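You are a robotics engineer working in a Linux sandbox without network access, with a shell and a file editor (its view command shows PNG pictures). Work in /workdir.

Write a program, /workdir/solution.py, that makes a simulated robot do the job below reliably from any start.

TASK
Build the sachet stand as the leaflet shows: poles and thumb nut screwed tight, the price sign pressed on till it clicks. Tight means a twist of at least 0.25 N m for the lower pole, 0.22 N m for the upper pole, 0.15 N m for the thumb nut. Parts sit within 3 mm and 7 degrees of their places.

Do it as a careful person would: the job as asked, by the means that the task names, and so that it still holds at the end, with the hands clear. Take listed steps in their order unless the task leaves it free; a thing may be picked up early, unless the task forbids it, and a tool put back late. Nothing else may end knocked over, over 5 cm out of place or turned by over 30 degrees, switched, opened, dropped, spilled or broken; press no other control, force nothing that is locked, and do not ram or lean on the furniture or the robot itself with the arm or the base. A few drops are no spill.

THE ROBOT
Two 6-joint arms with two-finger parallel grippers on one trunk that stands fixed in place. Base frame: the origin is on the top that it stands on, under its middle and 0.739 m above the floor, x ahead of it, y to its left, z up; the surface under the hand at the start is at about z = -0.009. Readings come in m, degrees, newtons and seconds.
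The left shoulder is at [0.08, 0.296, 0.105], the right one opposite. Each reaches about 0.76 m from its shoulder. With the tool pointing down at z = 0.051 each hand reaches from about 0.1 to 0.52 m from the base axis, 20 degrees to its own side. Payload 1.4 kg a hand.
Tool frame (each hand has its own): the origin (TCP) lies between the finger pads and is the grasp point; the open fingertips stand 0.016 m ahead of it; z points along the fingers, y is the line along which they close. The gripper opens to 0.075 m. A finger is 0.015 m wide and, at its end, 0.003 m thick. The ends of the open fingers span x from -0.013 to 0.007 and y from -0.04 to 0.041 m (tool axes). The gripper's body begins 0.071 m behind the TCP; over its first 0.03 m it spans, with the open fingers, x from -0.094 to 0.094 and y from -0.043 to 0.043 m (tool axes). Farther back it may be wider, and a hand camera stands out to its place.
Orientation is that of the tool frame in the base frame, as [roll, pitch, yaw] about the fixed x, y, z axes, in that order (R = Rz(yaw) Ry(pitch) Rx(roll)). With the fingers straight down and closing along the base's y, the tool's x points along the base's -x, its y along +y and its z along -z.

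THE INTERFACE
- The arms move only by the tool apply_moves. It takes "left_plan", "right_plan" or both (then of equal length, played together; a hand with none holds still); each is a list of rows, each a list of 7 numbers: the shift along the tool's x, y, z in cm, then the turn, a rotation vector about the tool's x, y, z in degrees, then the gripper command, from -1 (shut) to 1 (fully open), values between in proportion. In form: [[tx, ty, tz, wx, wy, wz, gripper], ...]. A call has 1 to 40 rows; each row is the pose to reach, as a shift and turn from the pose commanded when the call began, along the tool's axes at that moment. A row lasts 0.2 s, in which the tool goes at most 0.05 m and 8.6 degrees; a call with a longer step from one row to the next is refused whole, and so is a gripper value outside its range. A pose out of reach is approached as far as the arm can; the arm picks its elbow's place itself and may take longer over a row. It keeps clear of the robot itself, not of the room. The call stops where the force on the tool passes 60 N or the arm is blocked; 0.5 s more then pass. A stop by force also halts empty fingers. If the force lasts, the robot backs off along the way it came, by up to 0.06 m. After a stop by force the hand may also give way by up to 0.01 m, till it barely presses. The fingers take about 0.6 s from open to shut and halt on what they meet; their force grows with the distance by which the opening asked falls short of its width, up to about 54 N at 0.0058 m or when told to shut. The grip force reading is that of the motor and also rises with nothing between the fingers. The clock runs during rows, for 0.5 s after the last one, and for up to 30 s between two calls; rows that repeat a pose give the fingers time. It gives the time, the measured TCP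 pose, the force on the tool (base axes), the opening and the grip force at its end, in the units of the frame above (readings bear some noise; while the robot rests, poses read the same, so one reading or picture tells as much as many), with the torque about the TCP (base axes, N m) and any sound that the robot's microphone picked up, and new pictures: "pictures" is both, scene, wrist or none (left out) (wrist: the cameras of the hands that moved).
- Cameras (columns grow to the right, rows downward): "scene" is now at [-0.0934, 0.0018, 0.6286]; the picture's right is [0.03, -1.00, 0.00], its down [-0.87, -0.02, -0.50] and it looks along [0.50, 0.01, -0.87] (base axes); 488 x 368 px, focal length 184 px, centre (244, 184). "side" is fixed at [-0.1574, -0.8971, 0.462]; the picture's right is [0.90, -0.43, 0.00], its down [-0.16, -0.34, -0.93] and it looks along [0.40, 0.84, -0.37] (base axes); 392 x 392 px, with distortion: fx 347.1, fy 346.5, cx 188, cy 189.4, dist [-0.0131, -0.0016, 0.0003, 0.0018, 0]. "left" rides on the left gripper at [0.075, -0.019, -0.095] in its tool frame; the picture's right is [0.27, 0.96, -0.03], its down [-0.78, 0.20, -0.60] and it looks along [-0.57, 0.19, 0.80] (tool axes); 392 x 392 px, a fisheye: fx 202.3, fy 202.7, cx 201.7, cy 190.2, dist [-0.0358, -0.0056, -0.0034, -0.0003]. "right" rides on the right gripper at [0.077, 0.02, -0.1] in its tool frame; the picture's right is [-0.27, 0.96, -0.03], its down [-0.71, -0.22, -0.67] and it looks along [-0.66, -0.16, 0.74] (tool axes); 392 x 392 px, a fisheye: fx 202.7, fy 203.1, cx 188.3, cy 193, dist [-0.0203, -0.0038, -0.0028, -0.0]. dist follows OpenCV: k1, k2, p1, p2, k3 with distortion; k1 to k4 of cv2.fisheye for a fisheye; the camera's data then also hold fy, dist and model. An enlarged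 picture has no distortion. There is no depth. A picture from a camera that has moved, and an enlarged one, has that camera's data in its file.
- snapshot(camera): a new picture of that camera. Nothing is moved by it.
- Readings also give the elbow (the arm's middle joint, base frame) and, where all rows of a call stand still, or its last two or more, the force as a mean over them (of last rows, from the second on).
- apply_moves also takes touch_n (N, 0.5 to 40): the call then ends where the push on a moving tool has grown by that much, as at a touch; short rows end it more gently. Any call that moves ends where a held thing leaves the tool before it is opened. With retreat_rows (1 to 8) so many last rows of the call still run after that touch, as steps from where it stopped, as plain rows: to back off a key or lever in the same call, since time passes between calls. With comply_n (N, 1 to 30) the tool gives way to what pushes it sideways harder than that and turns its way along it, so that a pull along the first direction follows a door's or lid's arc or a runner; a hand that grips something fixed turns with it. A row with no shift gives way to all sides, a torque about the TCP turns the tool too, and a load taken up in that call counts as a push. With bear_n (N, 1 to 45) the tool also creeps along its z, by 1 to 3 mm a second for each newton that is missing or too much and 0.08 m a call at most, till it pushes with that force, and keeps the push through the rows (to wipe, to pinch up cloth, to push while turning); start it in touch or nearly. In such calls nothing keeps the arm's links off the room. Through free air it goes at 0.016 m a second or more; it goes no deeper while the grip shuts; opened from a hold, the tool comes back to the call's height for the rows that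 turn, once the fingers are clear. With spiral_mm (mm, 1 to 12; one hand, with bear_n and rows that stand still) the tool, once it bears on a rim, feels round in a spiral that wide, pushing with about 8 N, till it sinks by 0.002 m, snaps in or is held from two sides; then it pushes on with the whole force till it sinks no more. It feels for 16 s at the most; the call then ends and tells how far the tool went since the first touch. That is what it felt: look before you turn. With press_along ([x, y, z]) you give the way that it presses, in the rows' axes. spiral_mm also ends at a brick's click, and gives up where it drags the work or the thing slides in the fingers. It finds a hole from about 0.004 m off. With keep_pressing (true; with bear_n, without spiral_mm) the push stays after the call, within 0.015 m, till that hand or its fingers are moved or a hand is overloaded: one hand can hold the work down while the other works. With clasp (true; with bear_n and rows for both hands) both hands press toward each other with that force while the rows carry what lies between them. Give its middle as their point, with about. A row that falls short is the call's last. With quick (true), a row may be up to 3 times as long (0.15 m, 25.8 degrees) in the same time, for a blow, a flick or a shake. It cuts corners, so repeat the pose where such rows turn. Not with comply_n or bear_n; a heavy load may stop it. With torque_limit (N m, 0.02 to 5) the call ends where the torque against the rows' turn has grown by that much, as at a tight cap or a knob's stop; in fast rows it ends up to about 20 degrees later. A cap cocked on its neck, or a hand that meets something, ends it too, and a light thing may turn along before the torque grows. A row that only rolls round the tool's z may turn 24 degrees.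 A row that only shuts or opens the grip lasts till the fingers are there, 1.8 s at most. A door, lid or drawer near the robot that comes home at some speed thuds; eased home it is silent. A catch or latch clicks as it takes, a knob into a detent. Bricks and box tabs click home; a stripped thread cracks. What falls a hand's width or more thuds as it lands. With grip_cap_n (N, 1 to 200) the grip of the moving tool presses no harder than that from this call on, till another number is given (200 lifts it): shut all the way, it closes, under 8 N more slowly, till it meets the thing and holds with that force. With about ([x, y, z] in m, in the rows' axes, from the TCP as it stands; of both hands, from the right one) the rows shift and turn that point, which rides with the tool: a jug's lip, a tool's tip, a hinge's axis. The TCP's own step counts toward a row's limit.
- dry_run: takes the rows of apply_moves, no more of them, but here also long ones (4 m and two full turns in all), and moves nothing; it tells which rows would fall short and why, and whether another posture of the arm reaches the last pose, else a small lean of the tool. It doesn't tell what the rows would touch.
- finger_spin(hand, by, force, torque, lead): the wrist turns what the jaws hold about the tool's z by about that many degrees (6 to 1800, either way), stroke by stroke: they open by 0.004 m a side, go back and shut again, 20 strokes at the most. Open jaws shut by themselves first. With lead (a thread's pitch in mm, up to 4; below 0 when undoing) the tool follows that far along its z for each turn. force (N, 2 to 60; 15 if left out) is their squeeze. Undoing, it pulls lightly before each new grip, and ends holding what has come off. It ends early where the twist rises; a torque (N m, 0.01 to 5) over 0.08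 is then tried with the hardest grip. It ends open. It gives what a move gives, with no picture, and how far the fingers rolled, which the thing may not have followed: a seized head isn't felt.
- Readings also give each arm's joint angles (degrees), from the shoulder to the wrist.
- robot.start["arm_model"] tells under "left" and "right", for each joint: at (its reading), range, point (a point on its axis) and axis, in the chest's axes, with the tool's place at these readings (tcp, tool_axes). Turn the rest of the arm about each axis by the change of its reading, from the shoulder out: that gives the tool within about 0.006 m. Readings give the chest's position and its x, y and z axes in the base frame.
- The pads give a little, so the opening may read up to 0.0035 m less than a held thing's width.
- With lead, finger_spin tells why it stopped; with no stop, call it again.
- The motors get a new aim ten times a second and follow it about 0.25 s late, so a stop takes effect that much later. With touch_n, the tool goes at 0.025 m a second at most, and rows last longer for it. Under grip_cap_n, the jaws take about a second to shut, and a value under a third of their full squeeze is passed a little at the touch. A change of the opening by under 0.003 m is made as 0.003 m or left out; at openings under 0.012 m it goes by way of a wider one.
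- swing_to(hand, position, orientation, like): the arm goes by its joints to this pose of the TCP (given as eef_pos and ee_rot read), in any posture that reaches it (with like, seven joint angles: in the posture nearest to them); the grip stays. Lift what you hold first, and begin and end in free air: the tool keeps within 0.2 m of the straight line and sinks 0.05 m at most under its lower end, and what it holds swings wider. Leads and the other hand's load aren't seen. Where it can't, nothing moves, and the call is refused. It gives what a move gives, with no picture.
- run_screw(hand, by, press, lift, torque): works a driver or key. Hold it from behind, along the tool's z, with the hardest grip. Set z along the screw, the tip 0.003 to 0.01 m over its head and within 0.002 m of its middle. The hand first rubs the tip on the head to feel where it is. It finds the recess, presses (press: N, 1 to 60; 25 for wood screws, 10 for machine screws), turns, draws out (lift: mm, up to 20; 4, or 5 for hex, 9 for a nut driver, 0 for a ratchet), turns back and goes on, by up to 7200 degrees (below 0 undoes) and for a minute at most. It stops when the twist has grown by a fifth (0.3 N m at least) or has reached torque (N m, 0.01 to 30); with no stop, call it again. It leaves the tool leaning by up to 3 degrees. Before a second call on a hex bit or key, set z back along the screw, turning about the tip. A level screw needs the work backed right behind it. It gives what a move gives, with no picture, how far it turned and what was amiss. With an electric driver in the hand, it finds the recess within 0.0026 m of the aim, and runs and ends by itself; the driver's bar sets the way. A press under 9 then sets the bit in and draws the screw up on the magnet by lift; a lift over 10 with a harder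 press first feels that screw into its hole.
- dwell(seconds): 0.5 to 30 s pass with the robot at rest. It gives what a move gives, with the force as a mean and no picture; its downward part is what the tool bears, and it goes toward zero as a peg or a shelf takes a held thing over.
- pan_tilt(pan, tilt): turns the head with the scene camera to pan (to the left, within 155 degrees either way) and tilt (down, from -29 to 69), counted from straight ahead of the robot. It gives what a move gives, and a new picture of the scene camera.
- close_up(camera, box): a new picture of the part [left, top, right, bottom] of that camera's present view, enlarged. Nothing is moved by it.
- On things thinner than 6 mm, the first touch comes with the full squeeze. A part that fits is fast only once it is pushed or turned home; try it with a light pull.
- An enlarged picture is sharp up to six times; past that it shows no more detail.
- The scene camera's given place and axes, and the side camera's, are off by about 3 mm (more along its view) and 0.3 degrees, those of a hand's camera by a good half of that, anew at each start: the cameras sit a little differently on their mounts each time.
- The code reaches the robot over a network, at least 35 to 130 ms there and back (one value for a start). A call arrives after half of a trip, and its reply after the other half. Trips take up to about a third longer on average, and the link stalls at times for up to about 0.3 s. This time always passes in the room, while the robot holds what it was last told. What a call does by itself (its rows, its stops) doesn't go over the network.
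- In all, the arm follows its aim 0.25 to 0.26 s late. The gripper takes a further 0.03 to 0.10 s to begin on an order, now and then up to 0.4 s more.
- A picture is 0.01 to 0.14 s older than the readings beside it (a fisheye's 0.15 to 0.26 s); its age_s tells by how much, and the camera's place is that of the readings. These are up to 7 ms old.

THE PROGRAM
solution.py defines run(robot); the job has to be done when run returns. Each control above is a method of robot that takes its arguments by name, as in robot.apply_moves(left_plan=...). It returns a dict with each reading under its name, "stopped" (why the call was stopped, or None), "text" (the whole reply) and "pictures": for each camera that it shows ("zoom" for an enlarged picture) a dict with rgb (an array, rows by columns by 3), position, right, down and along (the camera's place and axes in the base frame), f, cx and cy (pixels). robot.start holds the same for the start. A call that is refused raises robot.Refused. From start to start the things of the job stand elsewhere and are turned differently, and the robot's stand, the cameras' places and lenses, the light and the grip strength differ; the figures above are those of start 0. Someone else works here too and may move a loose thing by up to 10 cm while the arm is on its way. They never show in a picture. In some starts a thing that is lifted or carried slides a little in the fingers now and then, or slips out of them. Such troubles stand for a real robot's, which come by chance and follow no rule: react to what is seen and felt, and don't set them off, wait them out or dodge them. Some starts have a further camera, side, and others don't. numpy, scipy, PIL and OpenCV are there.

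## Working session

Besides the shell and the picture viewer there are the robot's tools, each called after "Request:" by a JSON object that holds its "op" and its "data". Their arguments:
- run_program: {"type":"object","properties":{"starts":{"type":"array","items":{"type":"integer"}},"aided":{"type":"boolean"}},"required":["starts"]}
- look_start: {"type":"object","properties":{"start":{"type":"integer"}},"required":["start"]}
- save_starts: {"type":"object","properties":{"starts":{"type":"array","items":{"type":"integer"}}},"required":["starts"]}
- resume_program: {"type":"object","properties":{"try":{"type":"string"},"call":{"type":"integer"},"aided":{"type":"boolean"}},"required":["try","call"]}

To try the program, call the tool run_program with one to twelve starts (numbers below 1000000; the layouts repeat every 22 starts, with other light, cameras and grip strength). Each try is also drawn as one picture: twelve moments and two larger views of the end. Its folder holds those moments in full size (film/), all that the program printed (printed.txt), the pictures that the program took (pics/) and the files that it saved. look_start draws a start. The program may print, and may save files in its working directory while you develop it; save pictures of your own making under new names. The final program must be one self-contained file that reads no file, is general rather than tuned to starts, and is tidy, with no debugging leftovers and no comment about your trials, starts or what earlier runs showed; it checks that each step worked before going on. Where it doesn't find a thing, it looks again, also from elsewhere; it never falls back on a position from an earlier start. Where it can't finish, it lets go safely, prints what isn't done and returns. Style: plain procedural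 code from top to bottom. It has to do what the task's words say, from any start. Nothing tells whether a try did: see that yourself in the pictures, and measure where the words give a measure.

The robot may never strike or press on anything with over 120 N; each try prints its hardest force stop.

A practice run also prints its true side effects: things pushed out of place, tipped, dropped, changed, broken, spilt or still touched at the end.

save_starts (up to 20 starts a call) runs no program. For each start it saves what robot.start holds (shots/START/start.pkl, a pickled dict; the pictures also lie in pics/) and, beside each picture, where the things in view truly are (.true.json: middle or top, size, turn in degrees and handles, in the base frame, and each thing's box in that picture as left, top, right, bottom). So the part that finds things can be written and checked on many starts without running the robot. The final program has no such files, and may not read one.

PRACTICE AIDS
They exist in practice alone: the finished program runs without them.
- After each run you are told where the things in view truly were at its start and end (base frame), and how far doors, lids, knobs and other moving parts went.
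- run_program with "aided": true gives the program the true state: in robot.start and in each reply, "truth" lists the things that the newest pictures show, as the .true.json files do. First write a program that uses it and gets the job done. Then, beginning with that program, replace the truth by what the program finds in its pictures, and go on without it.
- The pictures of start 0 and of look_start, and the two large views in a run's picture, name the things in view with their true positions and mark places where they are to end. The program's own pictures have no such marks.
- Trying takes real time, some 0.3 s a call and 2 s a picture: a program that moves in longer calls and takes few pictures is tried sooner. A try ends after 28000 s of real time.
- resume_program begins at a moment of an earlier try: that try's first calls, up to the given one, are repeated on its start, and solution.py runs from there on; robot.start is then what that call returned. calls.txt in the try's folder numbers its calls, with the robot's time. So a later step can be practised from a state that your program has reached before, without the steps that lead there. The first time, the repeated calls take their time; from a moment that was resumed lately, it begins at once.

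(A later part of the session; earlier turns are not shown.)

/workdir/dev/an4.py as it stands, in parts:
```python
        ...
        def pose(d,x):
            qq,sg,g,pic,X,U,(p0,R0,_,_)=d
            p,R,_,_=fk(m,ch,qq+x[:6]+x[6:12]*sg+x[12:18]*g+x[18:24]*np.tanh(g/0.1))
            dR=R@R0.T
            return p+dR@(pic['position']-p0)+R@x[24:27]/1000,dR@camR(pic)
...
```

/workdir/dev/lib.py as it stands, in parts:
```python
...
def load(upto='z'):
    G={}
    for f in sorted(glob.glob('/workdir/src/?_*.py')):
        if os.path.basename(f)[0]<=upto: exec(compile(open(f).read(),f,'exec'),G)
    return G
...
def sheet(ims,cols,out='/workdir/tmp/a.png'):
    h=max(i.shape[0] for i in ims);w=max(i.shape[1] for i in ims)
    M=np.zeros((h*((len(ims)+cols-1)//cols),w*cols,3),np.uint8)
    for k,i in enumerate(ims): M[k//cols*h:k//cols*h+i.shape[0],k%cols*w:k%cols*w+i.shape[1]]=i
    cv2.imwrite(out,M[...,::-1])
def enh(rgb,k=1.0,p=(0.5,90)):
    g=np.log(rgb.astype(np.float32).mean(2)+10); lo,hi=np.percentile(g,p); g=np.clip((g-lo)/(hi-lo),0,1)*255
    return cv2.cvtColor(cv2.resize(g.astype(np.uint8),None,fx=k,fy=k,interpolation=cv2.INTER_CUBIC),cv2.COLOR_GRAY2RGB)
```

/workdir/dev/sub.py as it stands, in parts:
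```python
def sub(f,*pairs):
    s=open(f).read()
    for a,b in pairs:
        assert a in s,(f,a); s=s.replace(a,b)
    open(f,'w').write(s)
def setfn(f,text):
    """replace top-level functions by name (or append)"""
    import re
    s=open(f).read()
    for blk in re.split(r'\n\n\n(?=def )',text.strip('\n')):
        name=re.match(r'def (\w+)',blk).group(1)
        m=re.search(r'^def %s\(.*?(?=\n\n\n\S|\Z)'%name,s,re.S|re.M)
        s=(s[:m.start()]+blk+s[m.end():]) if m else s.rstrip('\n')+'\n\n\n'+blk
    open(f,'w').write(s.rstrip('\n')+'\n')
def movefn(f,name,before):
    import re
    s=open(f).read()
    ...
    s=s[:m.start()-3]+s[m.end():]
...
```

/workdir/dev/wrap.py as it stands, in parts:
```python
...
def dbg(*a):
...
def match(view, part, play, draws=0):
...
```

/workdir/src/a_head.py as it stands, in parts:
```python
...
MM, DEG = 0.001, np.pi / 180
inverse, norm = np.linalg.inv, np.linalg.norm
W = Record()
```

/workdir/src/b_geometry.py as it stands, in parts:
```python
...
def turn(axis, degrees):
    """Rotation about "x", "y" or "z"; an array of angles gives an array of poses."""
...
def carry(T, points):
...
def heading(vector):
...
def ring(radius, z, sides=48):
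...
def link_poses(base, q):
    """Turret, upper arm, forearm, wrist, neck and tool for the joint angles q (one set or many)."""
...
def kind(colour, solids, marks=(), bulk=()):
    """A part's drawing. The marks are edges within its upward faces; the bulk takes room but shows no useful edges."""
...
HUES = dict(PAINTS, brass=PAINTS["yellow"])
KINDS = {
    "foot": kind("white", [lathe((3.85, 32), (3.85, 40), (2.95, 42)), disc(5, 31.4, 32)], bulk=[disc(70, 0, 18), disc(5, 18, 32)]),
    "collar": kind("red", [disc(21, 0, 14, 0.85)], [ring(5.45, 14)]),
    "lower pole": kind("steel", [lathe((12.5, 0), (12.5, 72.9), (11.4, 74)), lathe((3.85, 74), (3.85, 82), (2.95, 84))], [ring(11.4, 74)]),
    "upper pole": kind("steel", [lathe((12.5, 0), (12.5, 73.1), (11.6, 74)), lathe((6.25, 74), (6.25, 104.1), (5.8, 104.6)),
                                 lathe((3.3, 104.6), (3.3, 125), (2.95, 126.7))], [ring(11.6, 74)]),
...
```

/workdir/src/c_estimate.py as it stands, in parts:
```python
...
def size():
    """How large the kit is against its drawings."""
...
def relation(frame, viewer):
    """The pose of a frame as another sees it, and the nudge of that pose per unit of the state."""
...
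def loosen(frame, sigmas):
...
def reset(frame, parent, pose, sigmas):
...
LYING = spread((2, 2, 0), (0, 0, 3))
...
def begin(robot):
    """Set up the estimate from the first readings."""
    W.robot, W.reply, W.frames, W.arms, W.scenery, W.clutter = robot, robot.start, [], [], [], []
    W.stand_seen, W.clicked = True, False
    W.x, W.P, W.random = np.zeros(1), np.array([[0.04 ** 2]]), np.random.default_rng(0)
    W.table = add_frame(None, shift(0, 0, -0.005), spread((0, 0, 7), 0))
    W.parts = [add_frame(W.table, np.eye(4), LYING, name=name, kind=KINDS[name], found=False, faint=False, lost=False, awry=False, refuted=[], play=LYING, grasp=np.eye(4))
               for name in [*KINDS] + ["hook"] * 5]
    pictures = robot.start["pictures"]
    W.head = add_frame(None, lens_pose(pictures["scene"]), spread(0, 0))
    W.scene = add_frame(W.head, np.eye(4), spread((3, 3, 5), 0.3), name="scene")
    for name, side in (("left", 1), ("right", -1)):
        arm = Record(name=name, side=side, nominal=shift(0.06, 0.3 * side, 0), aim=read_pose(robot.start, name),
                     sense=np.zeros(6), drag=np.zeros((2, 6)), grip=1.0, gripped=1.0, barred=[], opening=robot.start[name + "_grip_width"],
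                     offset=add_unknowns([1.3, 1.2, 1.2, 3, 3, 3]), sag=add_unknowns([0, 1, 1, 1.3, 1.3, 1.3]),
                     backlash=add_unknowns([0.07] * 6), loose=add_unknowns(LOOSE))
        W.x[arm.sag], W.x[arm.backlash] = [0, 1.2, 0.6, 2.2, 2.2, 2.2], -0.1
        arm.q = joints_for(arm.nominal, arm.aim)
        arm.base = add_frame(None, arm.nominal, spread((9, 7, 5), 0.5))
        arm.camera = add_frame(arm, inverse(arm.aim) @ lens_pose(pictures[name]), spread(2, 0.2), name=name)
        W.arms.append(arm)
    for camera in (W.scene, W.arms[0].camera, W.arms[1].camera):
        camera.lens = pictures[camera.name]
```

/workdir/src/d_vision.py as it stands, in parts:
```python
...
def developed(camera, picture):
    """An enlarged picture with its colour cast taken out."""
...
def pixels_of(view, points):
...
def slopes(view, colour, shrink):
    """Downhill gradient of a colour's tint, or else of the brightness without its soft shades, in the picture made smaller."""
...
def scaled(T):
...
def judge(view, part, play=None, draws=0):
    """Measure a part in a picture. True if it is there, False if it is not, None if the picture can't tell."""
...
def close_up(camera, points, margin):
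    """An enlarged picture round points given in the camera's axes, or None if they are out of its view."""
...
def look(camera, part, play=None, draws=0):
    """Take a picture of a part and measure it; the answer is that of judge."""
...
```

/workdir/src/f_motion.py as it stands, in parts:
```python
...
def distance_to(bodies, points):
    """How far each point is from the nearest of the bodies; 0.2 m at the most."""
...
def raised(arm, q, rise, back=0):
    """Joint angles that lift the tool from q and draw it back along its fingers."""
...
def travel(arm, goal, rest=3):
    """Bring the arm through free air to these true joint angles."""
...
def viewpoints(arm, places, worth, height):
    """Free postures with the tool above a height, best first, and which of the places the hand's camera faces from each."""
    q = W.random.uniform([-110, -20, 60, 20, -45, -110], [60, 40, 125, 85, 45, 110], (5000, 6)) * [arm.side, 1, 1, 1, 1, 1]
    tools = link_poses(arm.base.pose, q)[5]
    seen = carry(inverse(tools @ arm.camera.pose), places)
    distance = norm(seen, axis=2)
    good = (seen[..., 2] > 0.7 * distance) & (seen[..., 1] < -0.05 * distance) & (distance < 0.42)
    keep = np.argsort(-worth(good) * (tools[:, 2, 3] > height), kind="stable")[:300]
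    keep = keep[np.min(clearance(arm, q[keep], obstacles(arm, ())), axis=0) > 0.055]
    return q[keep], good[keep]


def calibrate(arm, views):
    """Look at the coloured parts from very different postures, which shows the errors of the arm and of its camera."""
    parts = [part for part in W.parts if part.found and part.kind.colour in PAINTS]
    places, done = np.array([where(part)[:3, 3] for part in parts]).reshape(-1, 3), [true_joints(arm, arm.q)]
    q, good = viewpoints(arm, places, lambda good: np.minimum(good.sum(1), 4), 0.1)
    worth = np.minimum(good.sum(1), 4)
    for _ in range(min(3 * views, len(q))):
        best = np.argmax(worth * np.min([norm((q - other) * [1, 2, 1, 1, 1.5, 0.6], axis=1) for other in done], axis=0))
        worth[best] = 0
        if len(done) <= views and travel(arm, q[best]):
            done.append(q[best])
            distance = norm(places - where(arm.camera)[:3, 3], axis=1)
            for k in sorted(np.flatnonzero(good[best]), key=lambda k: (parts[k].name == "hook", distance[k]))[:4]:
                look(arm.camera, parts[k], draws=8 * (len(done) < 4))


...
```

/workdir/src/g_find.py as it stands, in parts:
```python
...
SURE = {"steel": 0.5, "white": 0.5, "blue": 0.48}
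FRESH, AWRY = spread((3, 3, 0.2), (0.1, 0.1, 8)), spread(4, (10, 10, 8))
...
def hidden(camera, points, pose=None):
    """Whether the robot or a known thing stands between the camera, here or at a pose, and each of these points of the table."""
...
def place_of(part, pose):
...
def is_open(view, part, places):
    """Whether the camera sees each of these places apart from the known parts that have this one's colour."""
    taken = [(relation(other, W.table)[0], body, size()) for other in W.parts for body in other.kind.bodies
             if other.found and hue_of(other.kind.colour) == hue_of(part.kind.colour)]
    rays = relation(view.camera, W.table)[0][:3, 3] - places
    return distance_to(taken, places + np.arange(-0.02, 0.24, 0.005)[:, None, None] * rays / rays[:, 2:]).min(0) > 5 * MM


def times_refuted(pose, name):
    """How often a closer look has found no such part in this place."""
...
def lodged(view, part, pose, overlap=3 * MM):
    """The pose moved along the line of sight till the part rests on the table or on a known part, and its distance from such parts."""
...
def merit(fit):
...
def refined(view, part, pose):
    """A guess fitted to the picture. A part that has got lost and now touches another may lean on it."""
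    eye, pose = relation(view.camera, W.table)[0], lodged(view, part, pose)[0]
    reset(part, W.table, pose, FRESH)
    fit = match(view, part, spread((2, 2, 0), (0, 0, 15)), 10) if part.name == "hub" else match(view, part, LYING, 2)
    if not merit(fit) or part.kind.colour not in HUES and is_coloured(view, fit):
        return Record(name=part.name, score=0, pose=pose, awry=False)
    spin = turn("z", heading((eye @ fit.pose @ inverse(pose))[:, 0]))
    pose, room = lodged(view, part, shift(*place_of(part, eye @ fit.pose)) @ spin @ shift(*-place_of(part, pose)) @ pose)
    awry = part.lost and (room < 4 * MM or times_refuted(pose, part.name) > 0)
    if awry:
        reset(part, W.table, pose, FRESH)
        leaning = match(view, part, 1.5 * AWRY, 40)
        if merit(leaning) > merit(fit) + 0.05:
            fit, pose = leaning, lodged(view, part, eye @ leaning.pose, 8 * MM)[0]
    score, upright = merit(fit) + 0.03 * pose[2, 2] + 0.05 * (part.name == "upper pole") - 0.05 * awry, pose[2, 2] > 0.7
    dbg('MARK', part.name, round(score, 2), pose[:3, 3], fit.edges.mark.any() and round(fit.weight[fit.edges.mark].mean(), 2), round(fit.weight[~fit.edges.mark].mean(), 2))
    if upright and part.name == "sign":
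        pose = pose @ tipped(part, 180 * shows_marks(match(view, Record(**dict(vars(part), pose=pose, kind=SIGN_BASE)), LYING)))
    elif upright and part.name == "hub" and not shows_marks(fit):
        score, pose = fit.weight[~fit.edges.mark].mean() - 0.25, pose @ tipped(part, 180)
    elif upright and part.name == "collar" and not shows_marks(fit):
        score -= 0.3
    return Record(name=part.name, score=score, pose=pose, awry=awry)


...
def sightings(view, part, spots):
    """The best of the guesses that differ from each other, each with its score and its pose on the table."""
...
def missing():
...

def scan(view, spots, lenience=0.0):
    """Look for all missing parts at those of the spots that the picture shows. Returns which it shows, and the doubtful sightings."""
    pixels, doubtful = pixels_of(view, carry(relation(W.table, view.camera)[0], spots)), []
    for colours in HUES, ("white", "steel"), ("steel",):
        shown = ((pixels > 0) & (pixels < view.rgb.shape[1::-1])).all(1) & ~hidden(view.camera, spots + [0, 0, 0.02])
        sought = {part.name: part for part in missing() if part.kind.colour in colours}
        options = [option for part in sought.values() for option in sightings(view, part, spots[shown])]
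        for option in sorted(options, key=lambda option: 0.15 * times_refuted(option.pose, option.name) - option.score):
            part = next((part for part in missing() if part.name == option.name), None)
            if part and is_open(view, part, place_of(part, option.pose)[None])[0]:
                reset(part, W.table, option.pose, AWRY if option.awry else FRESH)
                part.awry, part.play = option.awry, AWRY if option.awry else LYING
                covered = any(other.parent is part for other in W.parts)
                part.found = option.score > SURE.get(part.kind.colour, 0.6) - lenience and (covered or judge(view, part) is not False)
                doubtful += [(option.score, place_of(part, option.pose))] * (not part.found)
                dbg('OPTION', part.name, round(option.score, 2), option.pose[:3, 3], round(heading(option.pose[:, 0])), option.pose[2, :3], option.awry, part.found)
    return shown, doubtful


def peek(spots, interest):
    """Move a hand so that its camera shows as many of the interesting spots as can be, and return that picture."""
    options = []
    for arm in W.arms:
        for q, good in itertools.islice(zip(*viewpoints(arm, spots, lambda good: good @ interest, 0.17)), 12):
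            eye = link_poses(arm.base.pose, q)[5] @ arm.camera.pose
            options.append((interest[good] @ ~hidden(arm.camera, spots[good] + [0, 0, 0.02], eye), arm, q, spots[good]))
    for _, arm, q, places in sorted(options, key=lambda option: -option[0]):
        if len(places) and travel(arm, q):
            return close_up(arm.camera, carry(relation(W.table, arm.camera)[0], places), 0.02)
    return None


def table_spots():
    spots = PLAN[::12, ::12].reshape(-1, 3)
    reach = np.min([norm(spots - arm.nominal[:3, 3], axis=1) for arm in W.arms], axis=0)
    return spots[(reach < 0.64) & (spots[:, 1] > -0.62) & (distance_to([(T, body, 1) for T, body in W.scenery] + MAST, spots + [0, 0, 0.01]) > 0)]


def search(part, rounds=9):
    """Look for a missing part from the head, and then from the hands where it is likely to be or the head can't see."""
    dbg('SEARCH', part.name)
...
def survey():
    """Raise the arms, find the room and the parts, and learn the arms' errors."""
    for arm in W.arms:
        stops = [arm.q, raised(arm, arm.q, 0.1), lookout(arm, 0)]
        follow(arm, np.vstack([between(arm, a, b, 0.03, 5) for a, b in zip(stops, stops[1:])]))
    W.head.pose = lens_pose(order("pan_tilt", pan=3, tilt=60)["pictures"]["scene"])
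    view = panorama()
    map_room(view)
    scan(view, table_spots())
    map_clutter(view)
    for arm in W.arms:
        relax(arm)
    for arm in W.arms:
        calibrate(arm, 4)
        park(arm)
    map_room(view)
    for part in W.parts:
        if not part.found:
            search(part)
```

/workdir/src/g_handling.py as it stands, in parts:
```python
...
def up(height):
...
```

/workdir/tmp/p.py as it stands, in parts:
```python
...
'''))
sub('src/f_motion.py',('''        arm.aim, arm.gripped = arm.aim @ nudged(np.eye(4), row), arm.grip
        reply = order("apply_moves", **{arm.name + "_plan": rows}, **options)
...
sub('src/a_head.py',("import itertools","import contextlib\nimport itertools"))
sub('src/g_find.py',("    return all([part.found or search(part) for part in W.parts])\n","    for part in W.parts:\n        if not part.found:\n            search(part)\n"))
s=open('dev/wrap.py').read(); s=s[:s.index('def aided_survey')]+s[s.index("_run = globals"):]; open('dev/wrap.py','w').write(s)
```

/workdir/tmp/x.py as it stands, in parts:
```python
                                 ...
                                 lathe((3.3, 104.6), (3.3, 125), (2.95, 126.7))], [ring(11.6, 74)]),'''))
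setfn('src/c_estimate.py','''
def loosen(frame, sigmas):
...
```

View /workdir/tmp/a.png

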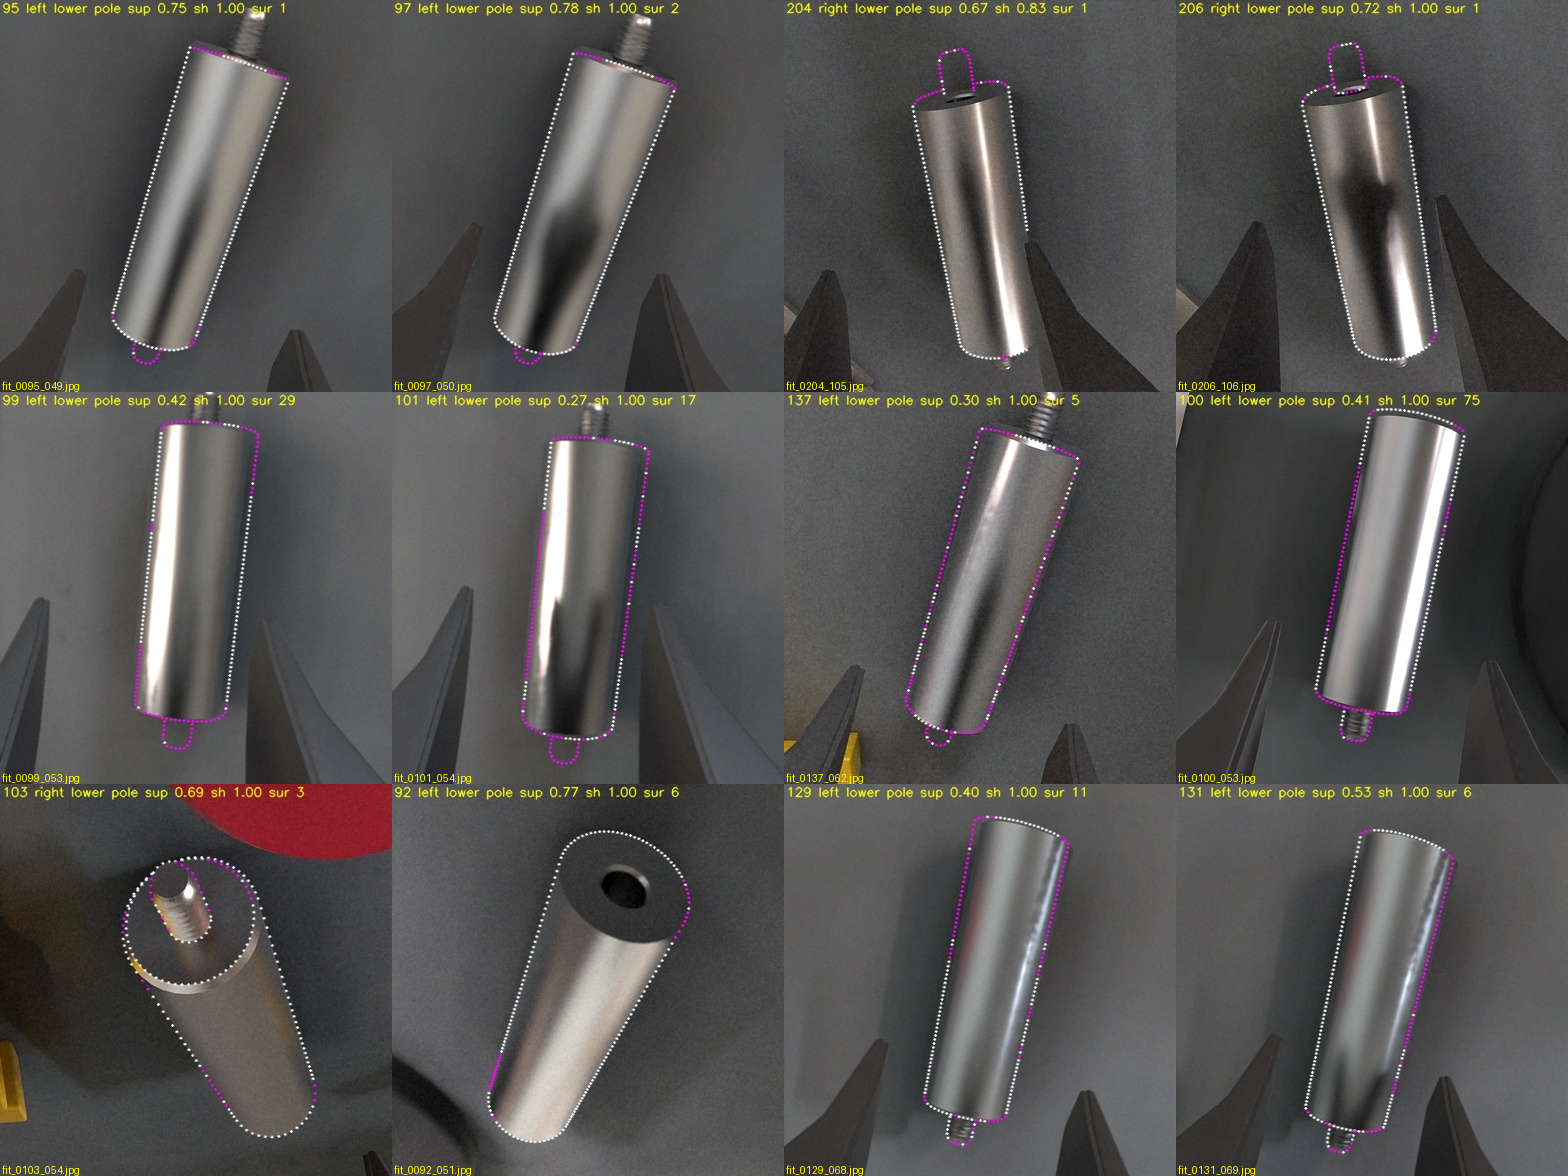

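```bash
cd /workdir && cat > dev/zp.py <<'E'
import sys,glob,re,pickle; sys.path.insert(0,'dev')
from lib import *
def zoomfile(run,call):
    """picture file taken by the given call number (as counted in dbg.txt)"""
    ev=pickle.load(open(f'{run}/events.pkl','rb'))
    z=[e[10] for e in ev if e[0]=='fit' and e[1]==call][0]
    return sorted(glob.glob(f'{run}/pics/*_zoom.png'),key=lambda f:int(re.findall(r'(\d+)_zoom',f)[0]))[z]
if __name__=='__main__':
    ims=[]
    for a in sys.argv[2:]:
        r,c=a.split(':'); f=zoomfile(glob.glob('runs/'+r)[0],int(c)); im=cv2.imread(f)[...,::-1]
        ims.append(enh(im,1.3,(1,85)) if sys.argv[1]=='e' else cv2.resize(im,None,fx=1.3,fy=1.3))
    sheet(ims,3)
E
python dev/zp.py e 020_start30:99 020_start30:101 020_start31:137 020_start33:100 020_start32:129 020_start27:204
```

```text
(no output)
```

View /workdir/tmp/a.png

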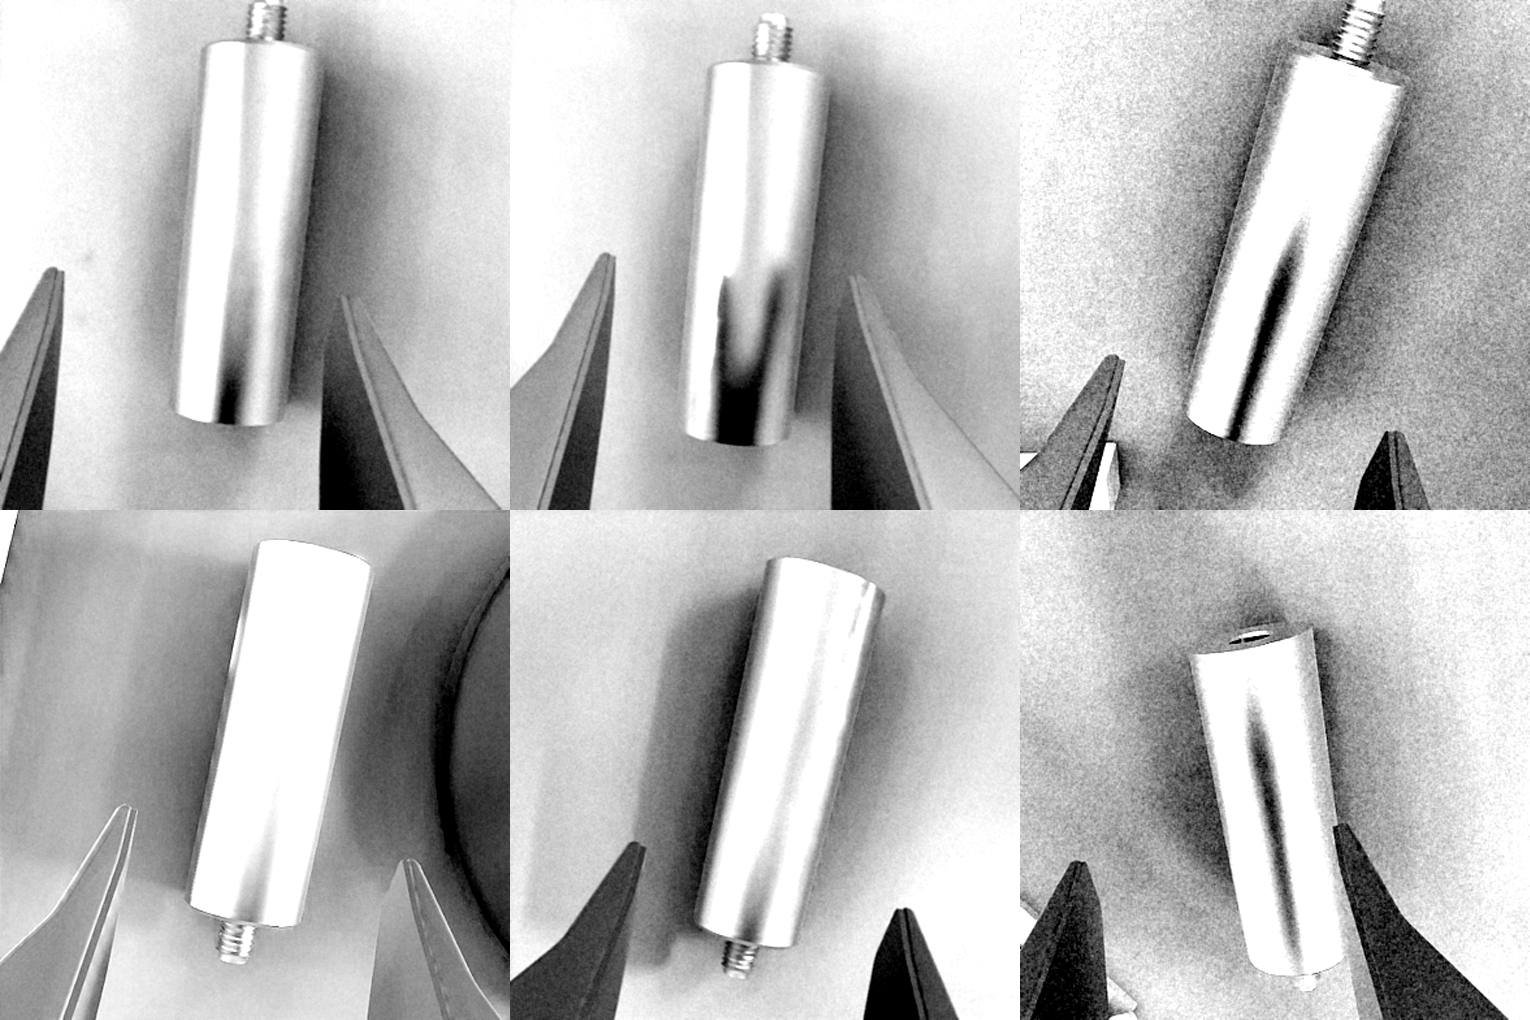

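```bash
cd /workdir && cat > dev/tstud.py <<'E'
import sys,json; sys.path.insert(0,'dev')
from zp import *
G=load(); globals().update(G); np.set_printoptions(precision=2,suppress=True,linewidth=170)
def threads(view, pose):
    """How much more ribbed the picture is where a lower pole in this pose has its stud than on either side of that."""
    side = np.cross(pose[:3, 2], pose[:3, 3])
    axis = carry(scaled(pose), np.outer(np.arange(77.5, 83.5, 0.2), [0, 0, MM]))
    points = axis[:, None] + np.outer(np.arange(-10.5, 11), side / norm(side) * MM)
    pixels = pixels_of(view, points.reshape(-1, 3)).reshape(len(axis), -1, 2).astype(np.float32)
    level = cv2.remap(cv2.GaussianBlur(np.log(view.rgb.mean(2) + 25), (0, 0), 1), pixels, None, cv2.INTER_LINEAR, borderMode=cv2.BORDER_REPLICATE)
    ribs = level.std(0) + 0.01
    return ribs[7:15].mean() / np.r_[ribs[:4], ribs[-4:]].mean()
ims=[]
for run in sorted(glob.glob('runs/0[12]*')):
    if not os.path.exists(run+'/events.pkl'): continue
    ev=[e for e in pickle.load(open(f'{run}/events.pkl','rb')) if e[0]=='fit' and len(e)>11 and e[11]=='lower pole' and e[2]!='scene' and e[8]>.8][:2]
    fs=sorted(glob.glob(f'{run}/pics/*_zoom.png'),key=lambda f:int(re.findall(r'(\d+)_zoom',f)[0]))
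    for e in ev:
        if e[10]>=len(fs): continue
        f=fs[e[10]]; pic=json.load(open(f[:-3]+'json')); pic['rgb']=cv2.imread(f)[...,::-1]; W.x=np.array([e[9]-1])
        view=developed(None,pic); A=e[4]; B=A@up(74*MM*size())@turn('x',180)
        ang=[round(np.degrees(np.arcsin(-T[:3,2]@(T@up(.074))[:3,3]/norm((T@up(.074))[:3,3])))) for T in (A,B)]
        t='%s:%d %s %.1f %.1f'%(run[5:],e[1],ang,threads(view,A),threads(view,B)); print(t)
E
python dev/tstud.py
```

```text
013_start0:97 [14, -36] 5.1 0.2
013_start0:99 [17, -42] 4.7 0.4
015_start0:97 [40, -56] 3.4 0.8
015_start0:99 [42, -58] 3.3 0.8
015_start2:91 [51, -64] 3.3 0.8
015_start2:93 [61, -71] 3.9 0.6
015_start6:94 [18, -38] 2.7 0.2
015_start6:96 [20, -42] 2.9 0.6
016_start0:98 [40, -57] 3.4 0.8
016_start0:101 [40, -57] 3.4 0.9
016_start2:91 [51, -64] 3.2 1.0
016_start2:93 [61, -71] 4.4 0.7
016_start6:96 [18, -38] 3.0 0.2
016_start6:98 [20, -43] 2.9 0.6
017_start0:104 [41, -57] 3.4 0.8
017_start0:107 [41, -57] 3.4 0.7
017_start2:98 [51, -64] 3.3 0.9
017_start2:100 [61, -71] 4.1 0.7
017_start6:100 [17, -37] 2.6 0.2
017_start6:102 [21, -43] 2.9 0.6
018_start0:101 [14, -35] 5.2 0.2
018_start0:103 [17, -42] 4.3 0.3
018_start2:99 [51, -64] 3.3 0.8
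018_start2:101 [61, -71] 3.8 0.7
018_start3:95 [55, -67] 2.7 1.0
018_start3:97 [67, -75] 3.0 0.9
018_start6:108 [16, -37] 2.7 0.2
018_start6:110 [21, -44] 2.9 0.6
019_start7:98 [-41, 21] 0.1 1.4
019_start7:100 [-48, 27] 0.3 0.9
019_start9:171 [-12, -12] 1.1 1.0
020_start23:103 [52, -65] 2.3 1.0
020_start23:109 [71, -78] 1.4 0.5
020_start24:132 [-14, -8] 0.9 1.2
020_start24:134 [-16, -10] 5.0 1.1
020_start25:95 [-25, 3] 1.3 1.5
020_start25:97 [-31, 5] 0.8 1.3
020_start26:102 [-46, 26] 0.2 0.9
020_start26:104 [-53, 32] 0.5 1.1
020_start27:204 [10, -30] 1.4 0.8
020_start27:206 [13, -35] 1.4 0.2
020_start28:134 [20, -41] 2.4 0.3
020_start28:136 [24, -46] 2.3 0.4
020_start29:92 [-55, 38] 0.8 1.3
020_start29:94 [-64, 48] 0.7 2.7
020_start30:99 [-12, -9] 1.0 2.3
020_start30:101 [-17, -8] 3.5 1.6
020_start31:137 [-27, 4] 2.1 2.2
020_start31:157 [-42, 21] 0.3 4.6
020_start32:129 [-12, -12] 2.0 1.3
020_start32:131 [-15, -14] 2.2 1.2
020_start33:100 [-8, -13] 0.8 1.7
```

```bash
cd /workdir && cat >> dev/tstud.py <<'E'
        if max(ang)<28 and int(run[5:8])>=18:
            side=np.cross(A[:3,2],A[:3,3]); axis=carry(scaled(A),np.outer(np.arange(-22,96,.25),[0,0,MM])); P=axis[None]+np.outer(np.arange(-16,16,.25),side/norm(side)*MM)[:,None]
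            px=pixels_of(view,P.reshape(-1,3)).reshape(*P.shape[:2],2).astype(np.float32); im=cv2.remap(view.rgb*1.4,px,None,cv2.INTER_LINEAR).clip(0,255).astype(np.uint8)
            im[-8:,[88,384]]=255; cv2.putText(im,t,(2,12),0,0.42,(255,255,0),1,cv2.LINE_AA); ims.append(im)
sheet(ims,3)
E
python dev/tstud.py >/dev/null
```

```text
(no output)
```

View /workdir/tmp/a.png

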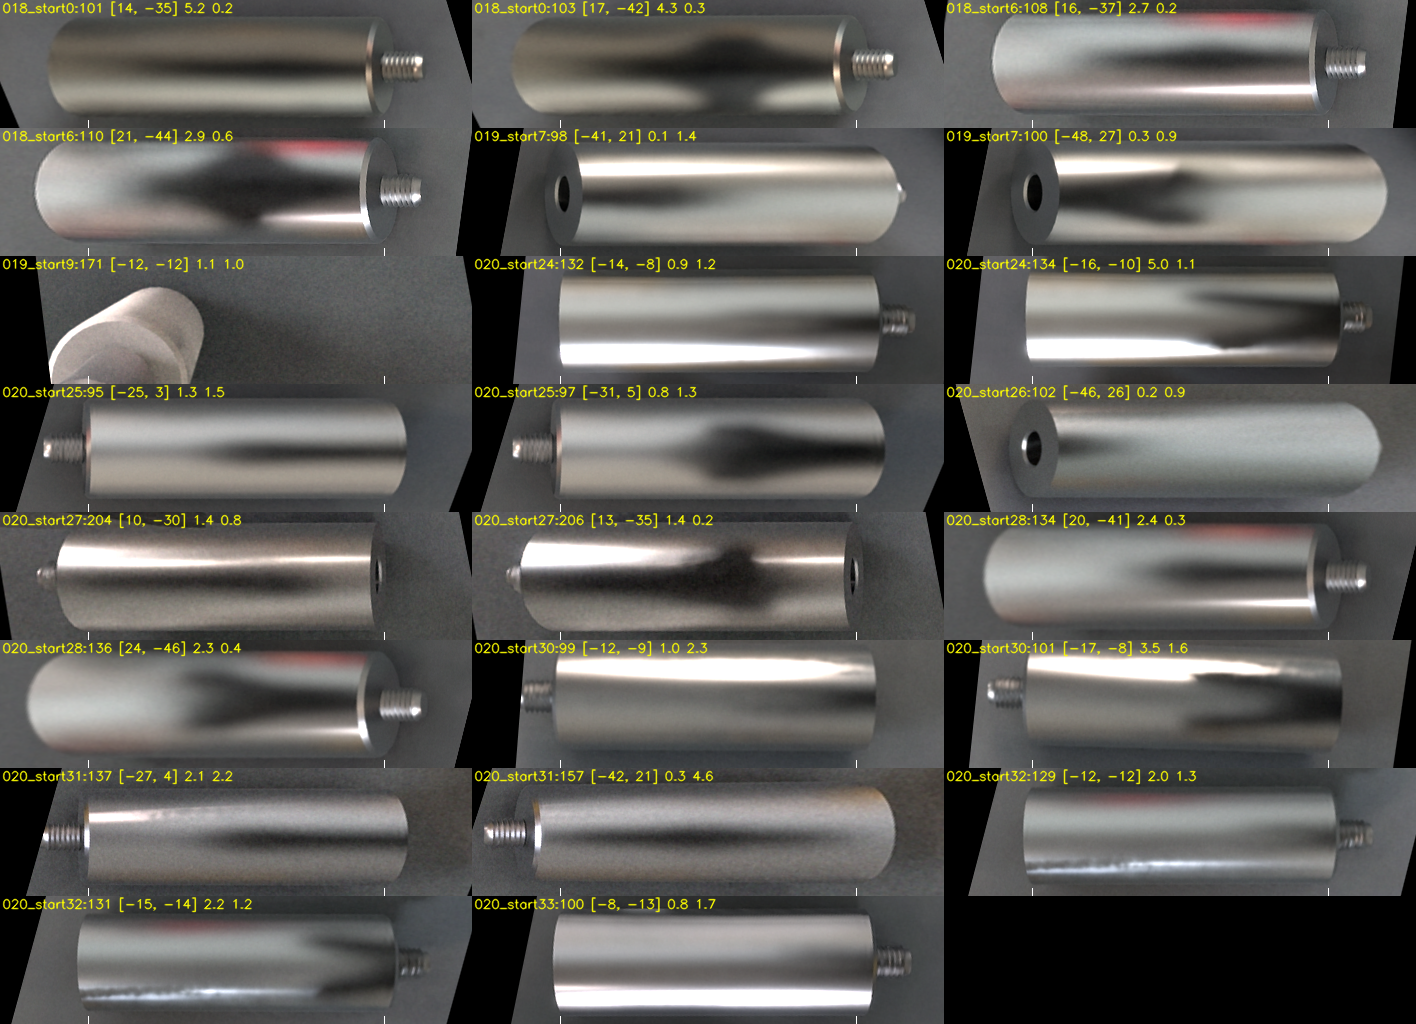

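```bash
cd /workdir && python - <<'E'
import sys; sys.path.insert(0,'dev')
from sub import *
s=open('dev/tstud.py').read()
a=s.index('def threads'); b=s.index('ims=[]')
s=s[:a]+'''def threads(view, pose):
    side = np.cross(pose[:3, 2], pose[:3, 3])
    points = carry(scaled(pose), np.outer(np.arange(74, 92, 0.5), [0, 0, MM]))[:, None] + np.outer(np.arange(-11, 11.1, 0.5), side / norm(side) * MM)
    pixels = pixels_of(view, points.reshape(-1, 3)).reshape(len(points), -1, 2).astype(np.float32)
    texture = norm(cv2.remap(slopes(view, "grey", 2), pixels / 2, None, cv2.INTER_LINEAR), axis=2) + 0.002
    return np.log(texture[:, 13:-13].mean(1) / texture[:, np.r_[:9, -9:0]].mean(1) / 1.5).clip(0, 0.5).sum()
'''+s[b:]
s=s.replace("; print(t)","; print(t) if max(ang)<22 and int(run[5:8])>=18 else 0")
open('dev/tstud.py','w').write(s)
E
python dev/tstud.py | paste - -
```

```text
018_start0:101 [14, -35] 12.2 0.8	018_start0:103 [17, -42] 12.0 1.3
018_start6:108 [16, -37] 11.4 2.7	018_start6:110 [21, -44] 11.7 3.4
019_start7:98 [-41, 21] 4.3 4.8	019_start9:171 [-12, -12] 0.0 6.9
020_start24:132 [-14, -8] 10.1 0.1	020_start24:134 [-16, -10] 8.8 0.8
020_start25:95 [-25, 3] 2.7 11.9	020_start25:97 [-31, 5] 4.0 12.7
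020_start27:204 [10, -30] 2.0 6.9	020_start27:206 [13, -35] 2.7 5.4
020_start28:134 [20, -41] 10.8 3.8	020_start30:99 [-12, -9] 0.0 8.5
020_start30:101 [-17, -8] 1.6 10.0	020_start31:137 [-27, 4] 2.7 12.0
020_start31:157 [-42, 21] 2.7 14.3	020_start32:129 [-12, -12] 8.2 1.1
020_start32:131 [-15, -14] 8.4 1.4	020_start33:100 [-8, -13] 10.8 1.7
```

```bash
cd /workdir && python - <<'E'
import sys; sys.path.insert(0,'dev')
from sub import *
F='src/g_find.py'
sub(F,("raised(arm, arm.q, 0.1), lookout","arm.q - [0, 20, 0, 0, 0, 0], lookout"),
('''    awry = part.lost and (room < 4 * MM or times_refuted(pose, part.name) > 0)
    if awry:
        reset(part, W.table, pose, FRESH)
        leaning = match(view, part, 1.5 * AWRY, 40)
        if merit(leaning) > merit(fit) + 0.05:
            fit, pose = leaning, lodged(view, part, eye @ leaning.pose, 8 * MM)[0]
''','''    awry = part.lost and room < 1.5 * MM
    if part.lost and room < 0.012:
        reset(part, W.table, pose, FRESH)
        leaning = match(view, part, 1.5 * AWRY, 40)
        if merit(leaning) > merit(fit) + 0.05:
            tilted, room = lodged(view, part, eye @ leaning.pose, 8 * MM)
            if room < 4 * MM:
                fit, pose, awry = leaning, tilted, True
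'''),
('''    rays = relation(view.camera, W.table)[0][:3, 3] - places
    return distance_to(taken,''','''    taken += [(T, body, 1) for T, body in W.scenery]
    rays = relation(view.camera, W.table)[0][:3, 3] - places
    return distance_to(taken,'''),
('apart from the known parts that have this one\'s colour','apart from the room and from the known parts that have this one\'s colour'))
setfn(F,'''def scan(view, spots, lenience=0.0):
    """Look for all missing parts at those of the spots that the picture shows. Returns which it shows, and the doubtful sightings."""
    pixels, doubtful = pixels_of(view, carry(relation(W.table, view.camera)[0], spots)), []
    for colours in HUES, ("white", "steel"), ("steel",):
        shown = ((pixels > 0) & (pixels < view.rgb.shape[1::-1])).all(1) & ~hidden(view.camera, spots + [0, 0, 0.02])
        sought = {part.name: part for part in missing() if part.kind.colour in colours}
        options = [option for part in sought.values() for option in sightings(view, part, spots[shown])]
        for option in options:
            option.score -= 0.08 * min(times_refuted(option.pose, option.name), 2)
        for option in sorted(options, key=lambda option: -option.score):
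            part = next((part for part in missing() if part.name == option.name), None)
            if part and is_open(view, part, place_of(part, option.pose)[None])[0]:
                if option.score < SURE.get(part.kind.colour, 0.6) - lenience or not adopt(view, part, option):
                    doubtful.append((option.score, place_of(part, option.pose)))
                dbg('OPTION', part.name, round(option.score, 2), option.pose[:3, 3], round(heading(option.pose[:, 0])), option.pose[2, :3], option.awry, part.found)
    return shown, doubtful


def adopt(view, part, option):
    """Take a sighting for the part, if the picture bears it out. Only a plain one counts as sure without a closer look."""
    reset(part, W.table, option.pose, AWRY if option.awry else FRESH)
    part.awry, part.play = option.awry, AWRY if option.awry else LYING
    part.found = any(other.parent is part for other in W.parts) or judge(view, part) is not False
    part.sure = option.pose[2, 2] > 0.99 and (part.kind.colour not in HUES or view.camera is W.scene and not part.lost)
    if part.found:
        W.clutter = [(T, body) for T, body in W.clutter if norm((T[:3, 3] - place_of(part, part.pose))[:2]) > body.half[0]]
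    return part.found


def peek(spots, interest, axis=(0, 0, 0)):
    """A picture from a hand, placed so that it shows as many of the interesting spots as can be and looks square across the axis."""
    def worth(good, eyes):
        return good @ interest / (1 + ((eyes[..., :3, 3] - spots.mean(0)) @ axis / 0.1) ** 2)

    options = []
    for arm in W.arms:
        for q, good in itertools.islice(zip(*viewpoints(arm, spots, worth, 0.17)), 20):
            eye = link_poses(arm.base.pose, q)[5] @ arm.camera.pose
            options.append((worth(good & ~hidden(arm.camera, spots + [0, 0, 0.01], eye), eye), arm, q, spots[good]))
    for _, arm, q, places in sorted(options, key=lambda option: -option[0]):
        if len(places) and travel(arm, q):
            return close_up(arm.camera, carry(relation(W.table, arm.camera)[0], places), 0.02)
    return None


def stud_length(view, pose):
    """How many mm of something narrow stand out beyond the end of a pole's body that has this pose in the camera's axes."""
    side = np.cross(pose[:3, 2], pose[:3, 3])
    axis = carry(scaled(pose), np.outer(np.arange(74, 92, 0.5), [0, 0, MM]))
    points = axis[:, None] + np.outer(np.arange(-11, 11.1, 0.5), side / norm(side) * MM)
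    pixels = pixels_of(view, points.reshape(-1, 3)).reshape(len(axis), -1, 2).astype(np.float32)
    texture = norm(cv2.remap(slopes(view, "grey", 2), pixels / 2, None, cv2.INTER_LINEAR), axis=2) + 0.002
    return np.log(texture[:, 13:-13].mean(1) / texture[:, np.r_[:9, -9:0]].mean(1) / 1.5).clip(0, 0.5).sum()


def examine(part):
    """Make sure from near by how a part lies: on which of its faces, and a pole which way round."""
    before = Record(pose=part.pose, awry=part.awry)
    spot = place_of(part, part.pose) * [1, 1, 0]
    view = peek(spot + ring(part.kind.radius + 0.01, 0.01, 8)[1:], np.ones(8), part.pose[:3, 2] * part.name.endswith("pole"))
    if view and part.name.endswith("pole"):
        fit, flip = match(view, part, 2 * FRESH, 6), up(74 * MM * size()) @ turn("y", 180)
        dbg('STUD', fit and (stud_length(view, fit.pose), stud_length(view, fit.pose @ flip)))
        if fit and stud_length(view, fit.pose @ flip) > stud_length(view, fit.pose):
            reset(part, W.table, part.pose @ flip, part.play)
        loosen(part, FRESH)
        judge(view, part, draws=6)
    elif view:
        part.found = False
        scan(view, spot[None], 0.1)
        if not part.found:
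            reset(part, W.table, before.pose, FRESH)
    part.found = part.sure = True''')
movefn(F,'adopt','scan'); movefn(F,'stud_length','table_spots'); movefn(F,'examine','table_spots')
sub('src/f_motion.py',('''    seen = carry(inverse(tools @ arm.camera.pose), places)
''','''    eyes = tools @ arm.camera.pose
    seen = carry(inverse(eyes), places)
'''),('-worth(good) *','-worth(good, eyes) *'),('lambda good: np.minimum','lambda good, _: np.minimum'))
sub('src/c_estimate.py',('''kind=KINDS[name], found=False, faint=False, lost=False, awry=False, refuted=[], play=LYING, grasp=np.eye(4))
               for name''','''kind=KINDS[name], found=False, sure=False, faint=False, lost=False,
                         awry=False, refuted=[], play=LYING, grasp=np.eye(4)) for name'''))
E
cat dev/why.py; ./dv 020_start25 0 70 'CMP' | head -16; ls runs/020_start25/*.pkl; ls runs/020_start26/*.pkl
```

```text
import sys; sys.path.insert(0,'dev')
from sim import *
def why(p,n=3):
    gs=grasps_of(p); tools=where(p)@gs; lev=(np.abs(tools[:,2,1])<.3)&(tools[:,2,2]<-.35)
    for arm in W.arms:
        rows=[]; B=obstacles(arm,[p],True)
        for T in tools[lev]:
            q=joints_for(arm.base.pose,np.array([T,standoff(p,where(p),T,.05),up(.035)@T])); m=joint_margin(q-W.x[arm.offset]).min()
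            if m>0:
                c=np.array(clearance(arm,q,B,span(p),False)).min(1)*1e3; k=np.argmin([clearance(arm,q,[b],span(p),False)[0].min() for b in B])
                rows.append((min(c[0],c[2]+12),'  %s m %.0f room/floor/own %s q %s by %s %s'%(arm.name,m,c.round(0),q[0].round(0),B[k][0][:3,3].round(2),(B[k][1].half*1e3).round(0))))
        for r in sorted(rows)[::-1][:n]: print(' '.join(r[1].replace('.  ',' ').split()))
if __name__=='__main__':
  for s in map(int,sys.argv[2:]):
    play(s,float(sys.argv[1])); print([l[1:4] for l in LOG if l[0]=='PLAN'][-3:])
    for p in W.parts:
        if p.parent is W.table and (p.name==S.step or p.name=='hook' and type(S.step)==int): why(p,2)
[56] CMP foot [4.8 -4.4 13.5] yaw -0/-105 tilt 0
[56] CMP collar [5.2 -4.6 -3.1] yaw 9/61 tilt 0
[56] CMP lower pole [11.9 6.7 -2.6] yaw -136/-124 tilt 90
[56] CMP upper pole [6.5 -5.7 -1.9] yaw -17/-145 tilt 0
[56] CMP hub [6.2 -4.2 -3.] yaw -14/-74 tilt 0
[56] CMP hook [5.8 -3.2 -2.8] yaw -41/-41 tilt 0
[56] CMP cover [5.3 -4.1 -3.] yaw 5/179 tilt 0
[56] CMP nut [5.5 -3.6 -3.1] yaw 8/-174 tilt 0
[56] CMP sign [5.2 -2.9 -2.6] yaw -15/84 tilt 0
[56] CMP hook [4.5 -3.4 -2.9] yaw -37/-37 tilt 0
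[56] CMP hook [6.3 -2.5 -2.8] yaw -112/-112 tilt 0
[56] CMP hook [5.1 -5.6 -2.8] yaw 78/78 tilt 0
[56] CMP hook [6.6 -3.3 -2.8] yaw -171/-171 tilt 0
[56] CMP hook [5.3 -2.2 -2.8] yaw 76/76 tilt 0
runs/020_start25/ck_0056.pkl
runs/020_start25/ck_0089.pkl
runs/020_start25/ck_0189.pkl
runs/020_start25/ck_0243.pkl
runs/020_start25/ck_0438.pkl
runs/020_start25/ck_0536.pkl
runs/020_start25/ck_0573.pkl
runs/020_start25/ck_0603.pkl
runs/020_start25/ck_0612.pkl
runs/020_start25/ck_0621.pkl
runs/020_start25/ck_0630.pkl
runs/020_start25/ck_0639.pkl
runs/020_start25/events.pkl
runs/020_start25/scan_0011.pkl
runs/020_start25/scan_0254.pkl
runs/020_start25/scan_0313.pkl
runs/020_start26/ck_0059.pkl
runs/020_start26/ck_0095.pkl
runs/020_start26/ck_0229.pkl
runs/020_start26/ck_0332.pkl
runs/020_start26/ck_0371.pkl
runs/020_start26/ck_0442.pkl
runs/020_start26/ck_0490.pkl
runs/020_start26/ck_0559.pkl
runs/020_start26/ck_0644.pkl
runs/020_start26/events.pkl
runs/020_start26/scan_0011.pkl
runs/020_start26/scan_0591.pkl
runs/020_start26/scan_0601.pkl
```

Request:
{"op": "look_start", "data": {"start": 25}}

```text
t: 0.0
left_eef_pos: [0.3972, 0.2936, 0.1179]
left_ee_rot: [-179.4, -0.3, -180.0]
left_contact_force: [-0.7, 0.1, -0.3]
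left_ft_torque: [0.01, -0.02, 0.01]
left_grip_width: 0.075
left_grip_force: 0.0
left_joint angles: [0.7, 24.7, 0.0, 76.0, 79.5, 89.4, 0.7]
left_elbow: [0.1899, 0.298, 0.345]
right_eef_pos: [0.3975, -0.2947, 0.1253]
right_ee_rot: [179.4, -0.5, 179.8]
right_contact_force: [0.1, 0.7, 0.0]
right_ft_torque: [0.02, 0.02, 0.02]
right_grip_width: 0.075
right_grip_force: 0.1
right_joint angles: [0.5, 25.2, 0.0, 73.7, 81.6, 89.4, 0.7]
right_elbow: [0.1921, -0.2989, 0.3441]
chest position: [-0.0002, 0.0, 0.1051]
chest axes: [[1.0, 0.0, 0.0], [0.0, 1.0, 0.0], [0.0, 0.0, 1.0]]
head pan, tilt: [12.2, 56.7]
pictures: runs/021_start25/pics/000_scene.png, runs/021_start25/pics/000_right.png, runs/021_start25/pics/000_left.png, runs/021_start25/pics/000_side.png
```

```bash
cd /workdir && python - <<'E'
import pickle,cv2,glob,numpy as np
ims=[]
for s in (25,28):
    n,st=pickle.load(open(f'runs/020_start{s}/scan_0011.pkl','rb')); ims.append(cv2.resize(st['view'].rgb,None,fx=.8,fy=.8,interpolation=cv2.INTER_AREA))
cv2.imwrite('tmp/a.png',(np.vstack(ims)[...,::-1]*1.3).clip(0,255))
E
python - <<'E'
import json,glob,numpy as np
for f in sorted(glob.glob('/workdir/shots/*/pics/*scene.true.json'),key=lambda f:int(f.split('/')[3])):
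    T={}
    for g in glob.glob(f.rsplit('/',1)[0]+'/*.true.json'):
        t=json.load(open(g)); t=t if isinstance(t,list) else t.get('things',t)
        for x in t: T[tuple(x['centre'])]=x
    near=[(x['name'][:9],x['centre'][:2],x['yaw']) for x in T.values() if min(np.hypot(x['centre'][0]-.06,abs(x['centre'][1])-.3),np.hypot(*x['centre'][:2])-.02)<.135]
    print(f.split('/')[3],near)
E
```

```text
0 [('hook arm', [0.099, 0.002], 108.0), ('hook arm', [0.166, -0.24], -36.0), ('hook arm', [0.139, -0.024], -87.0), ('price sig', [0.176, -0.353], 105.0)]
1 []
2 [('price sig', [0.165, 0.384], 168.0)]
3 [('hook arm', [0.119, 0.01], -37.0), ('hook arm', [0.127, 0.279], 76.0)]
4 []
5 []
6 [('slotted h', [0.168, -0.355], 28.0)]
7 [('hook arm', [0.156, 0.222], 155.0)]
8 [('hook arm', [0.105, 0.033], -129.0), ('hook arm', [0.16, 0.273], -149.0)]
9 [('collar', [0.108, -0.189], 176.0)]
10 [('hook arm', [0.165, 0.289], 75.0)]
11 [('thumb nut', [0.148, -0.245], -78.0)][ WARN:0@0.147] global loadsave.cpp:1063 imwrite_ Unsupported depth image for selected encoder is fallbacked to CV_8U.
```

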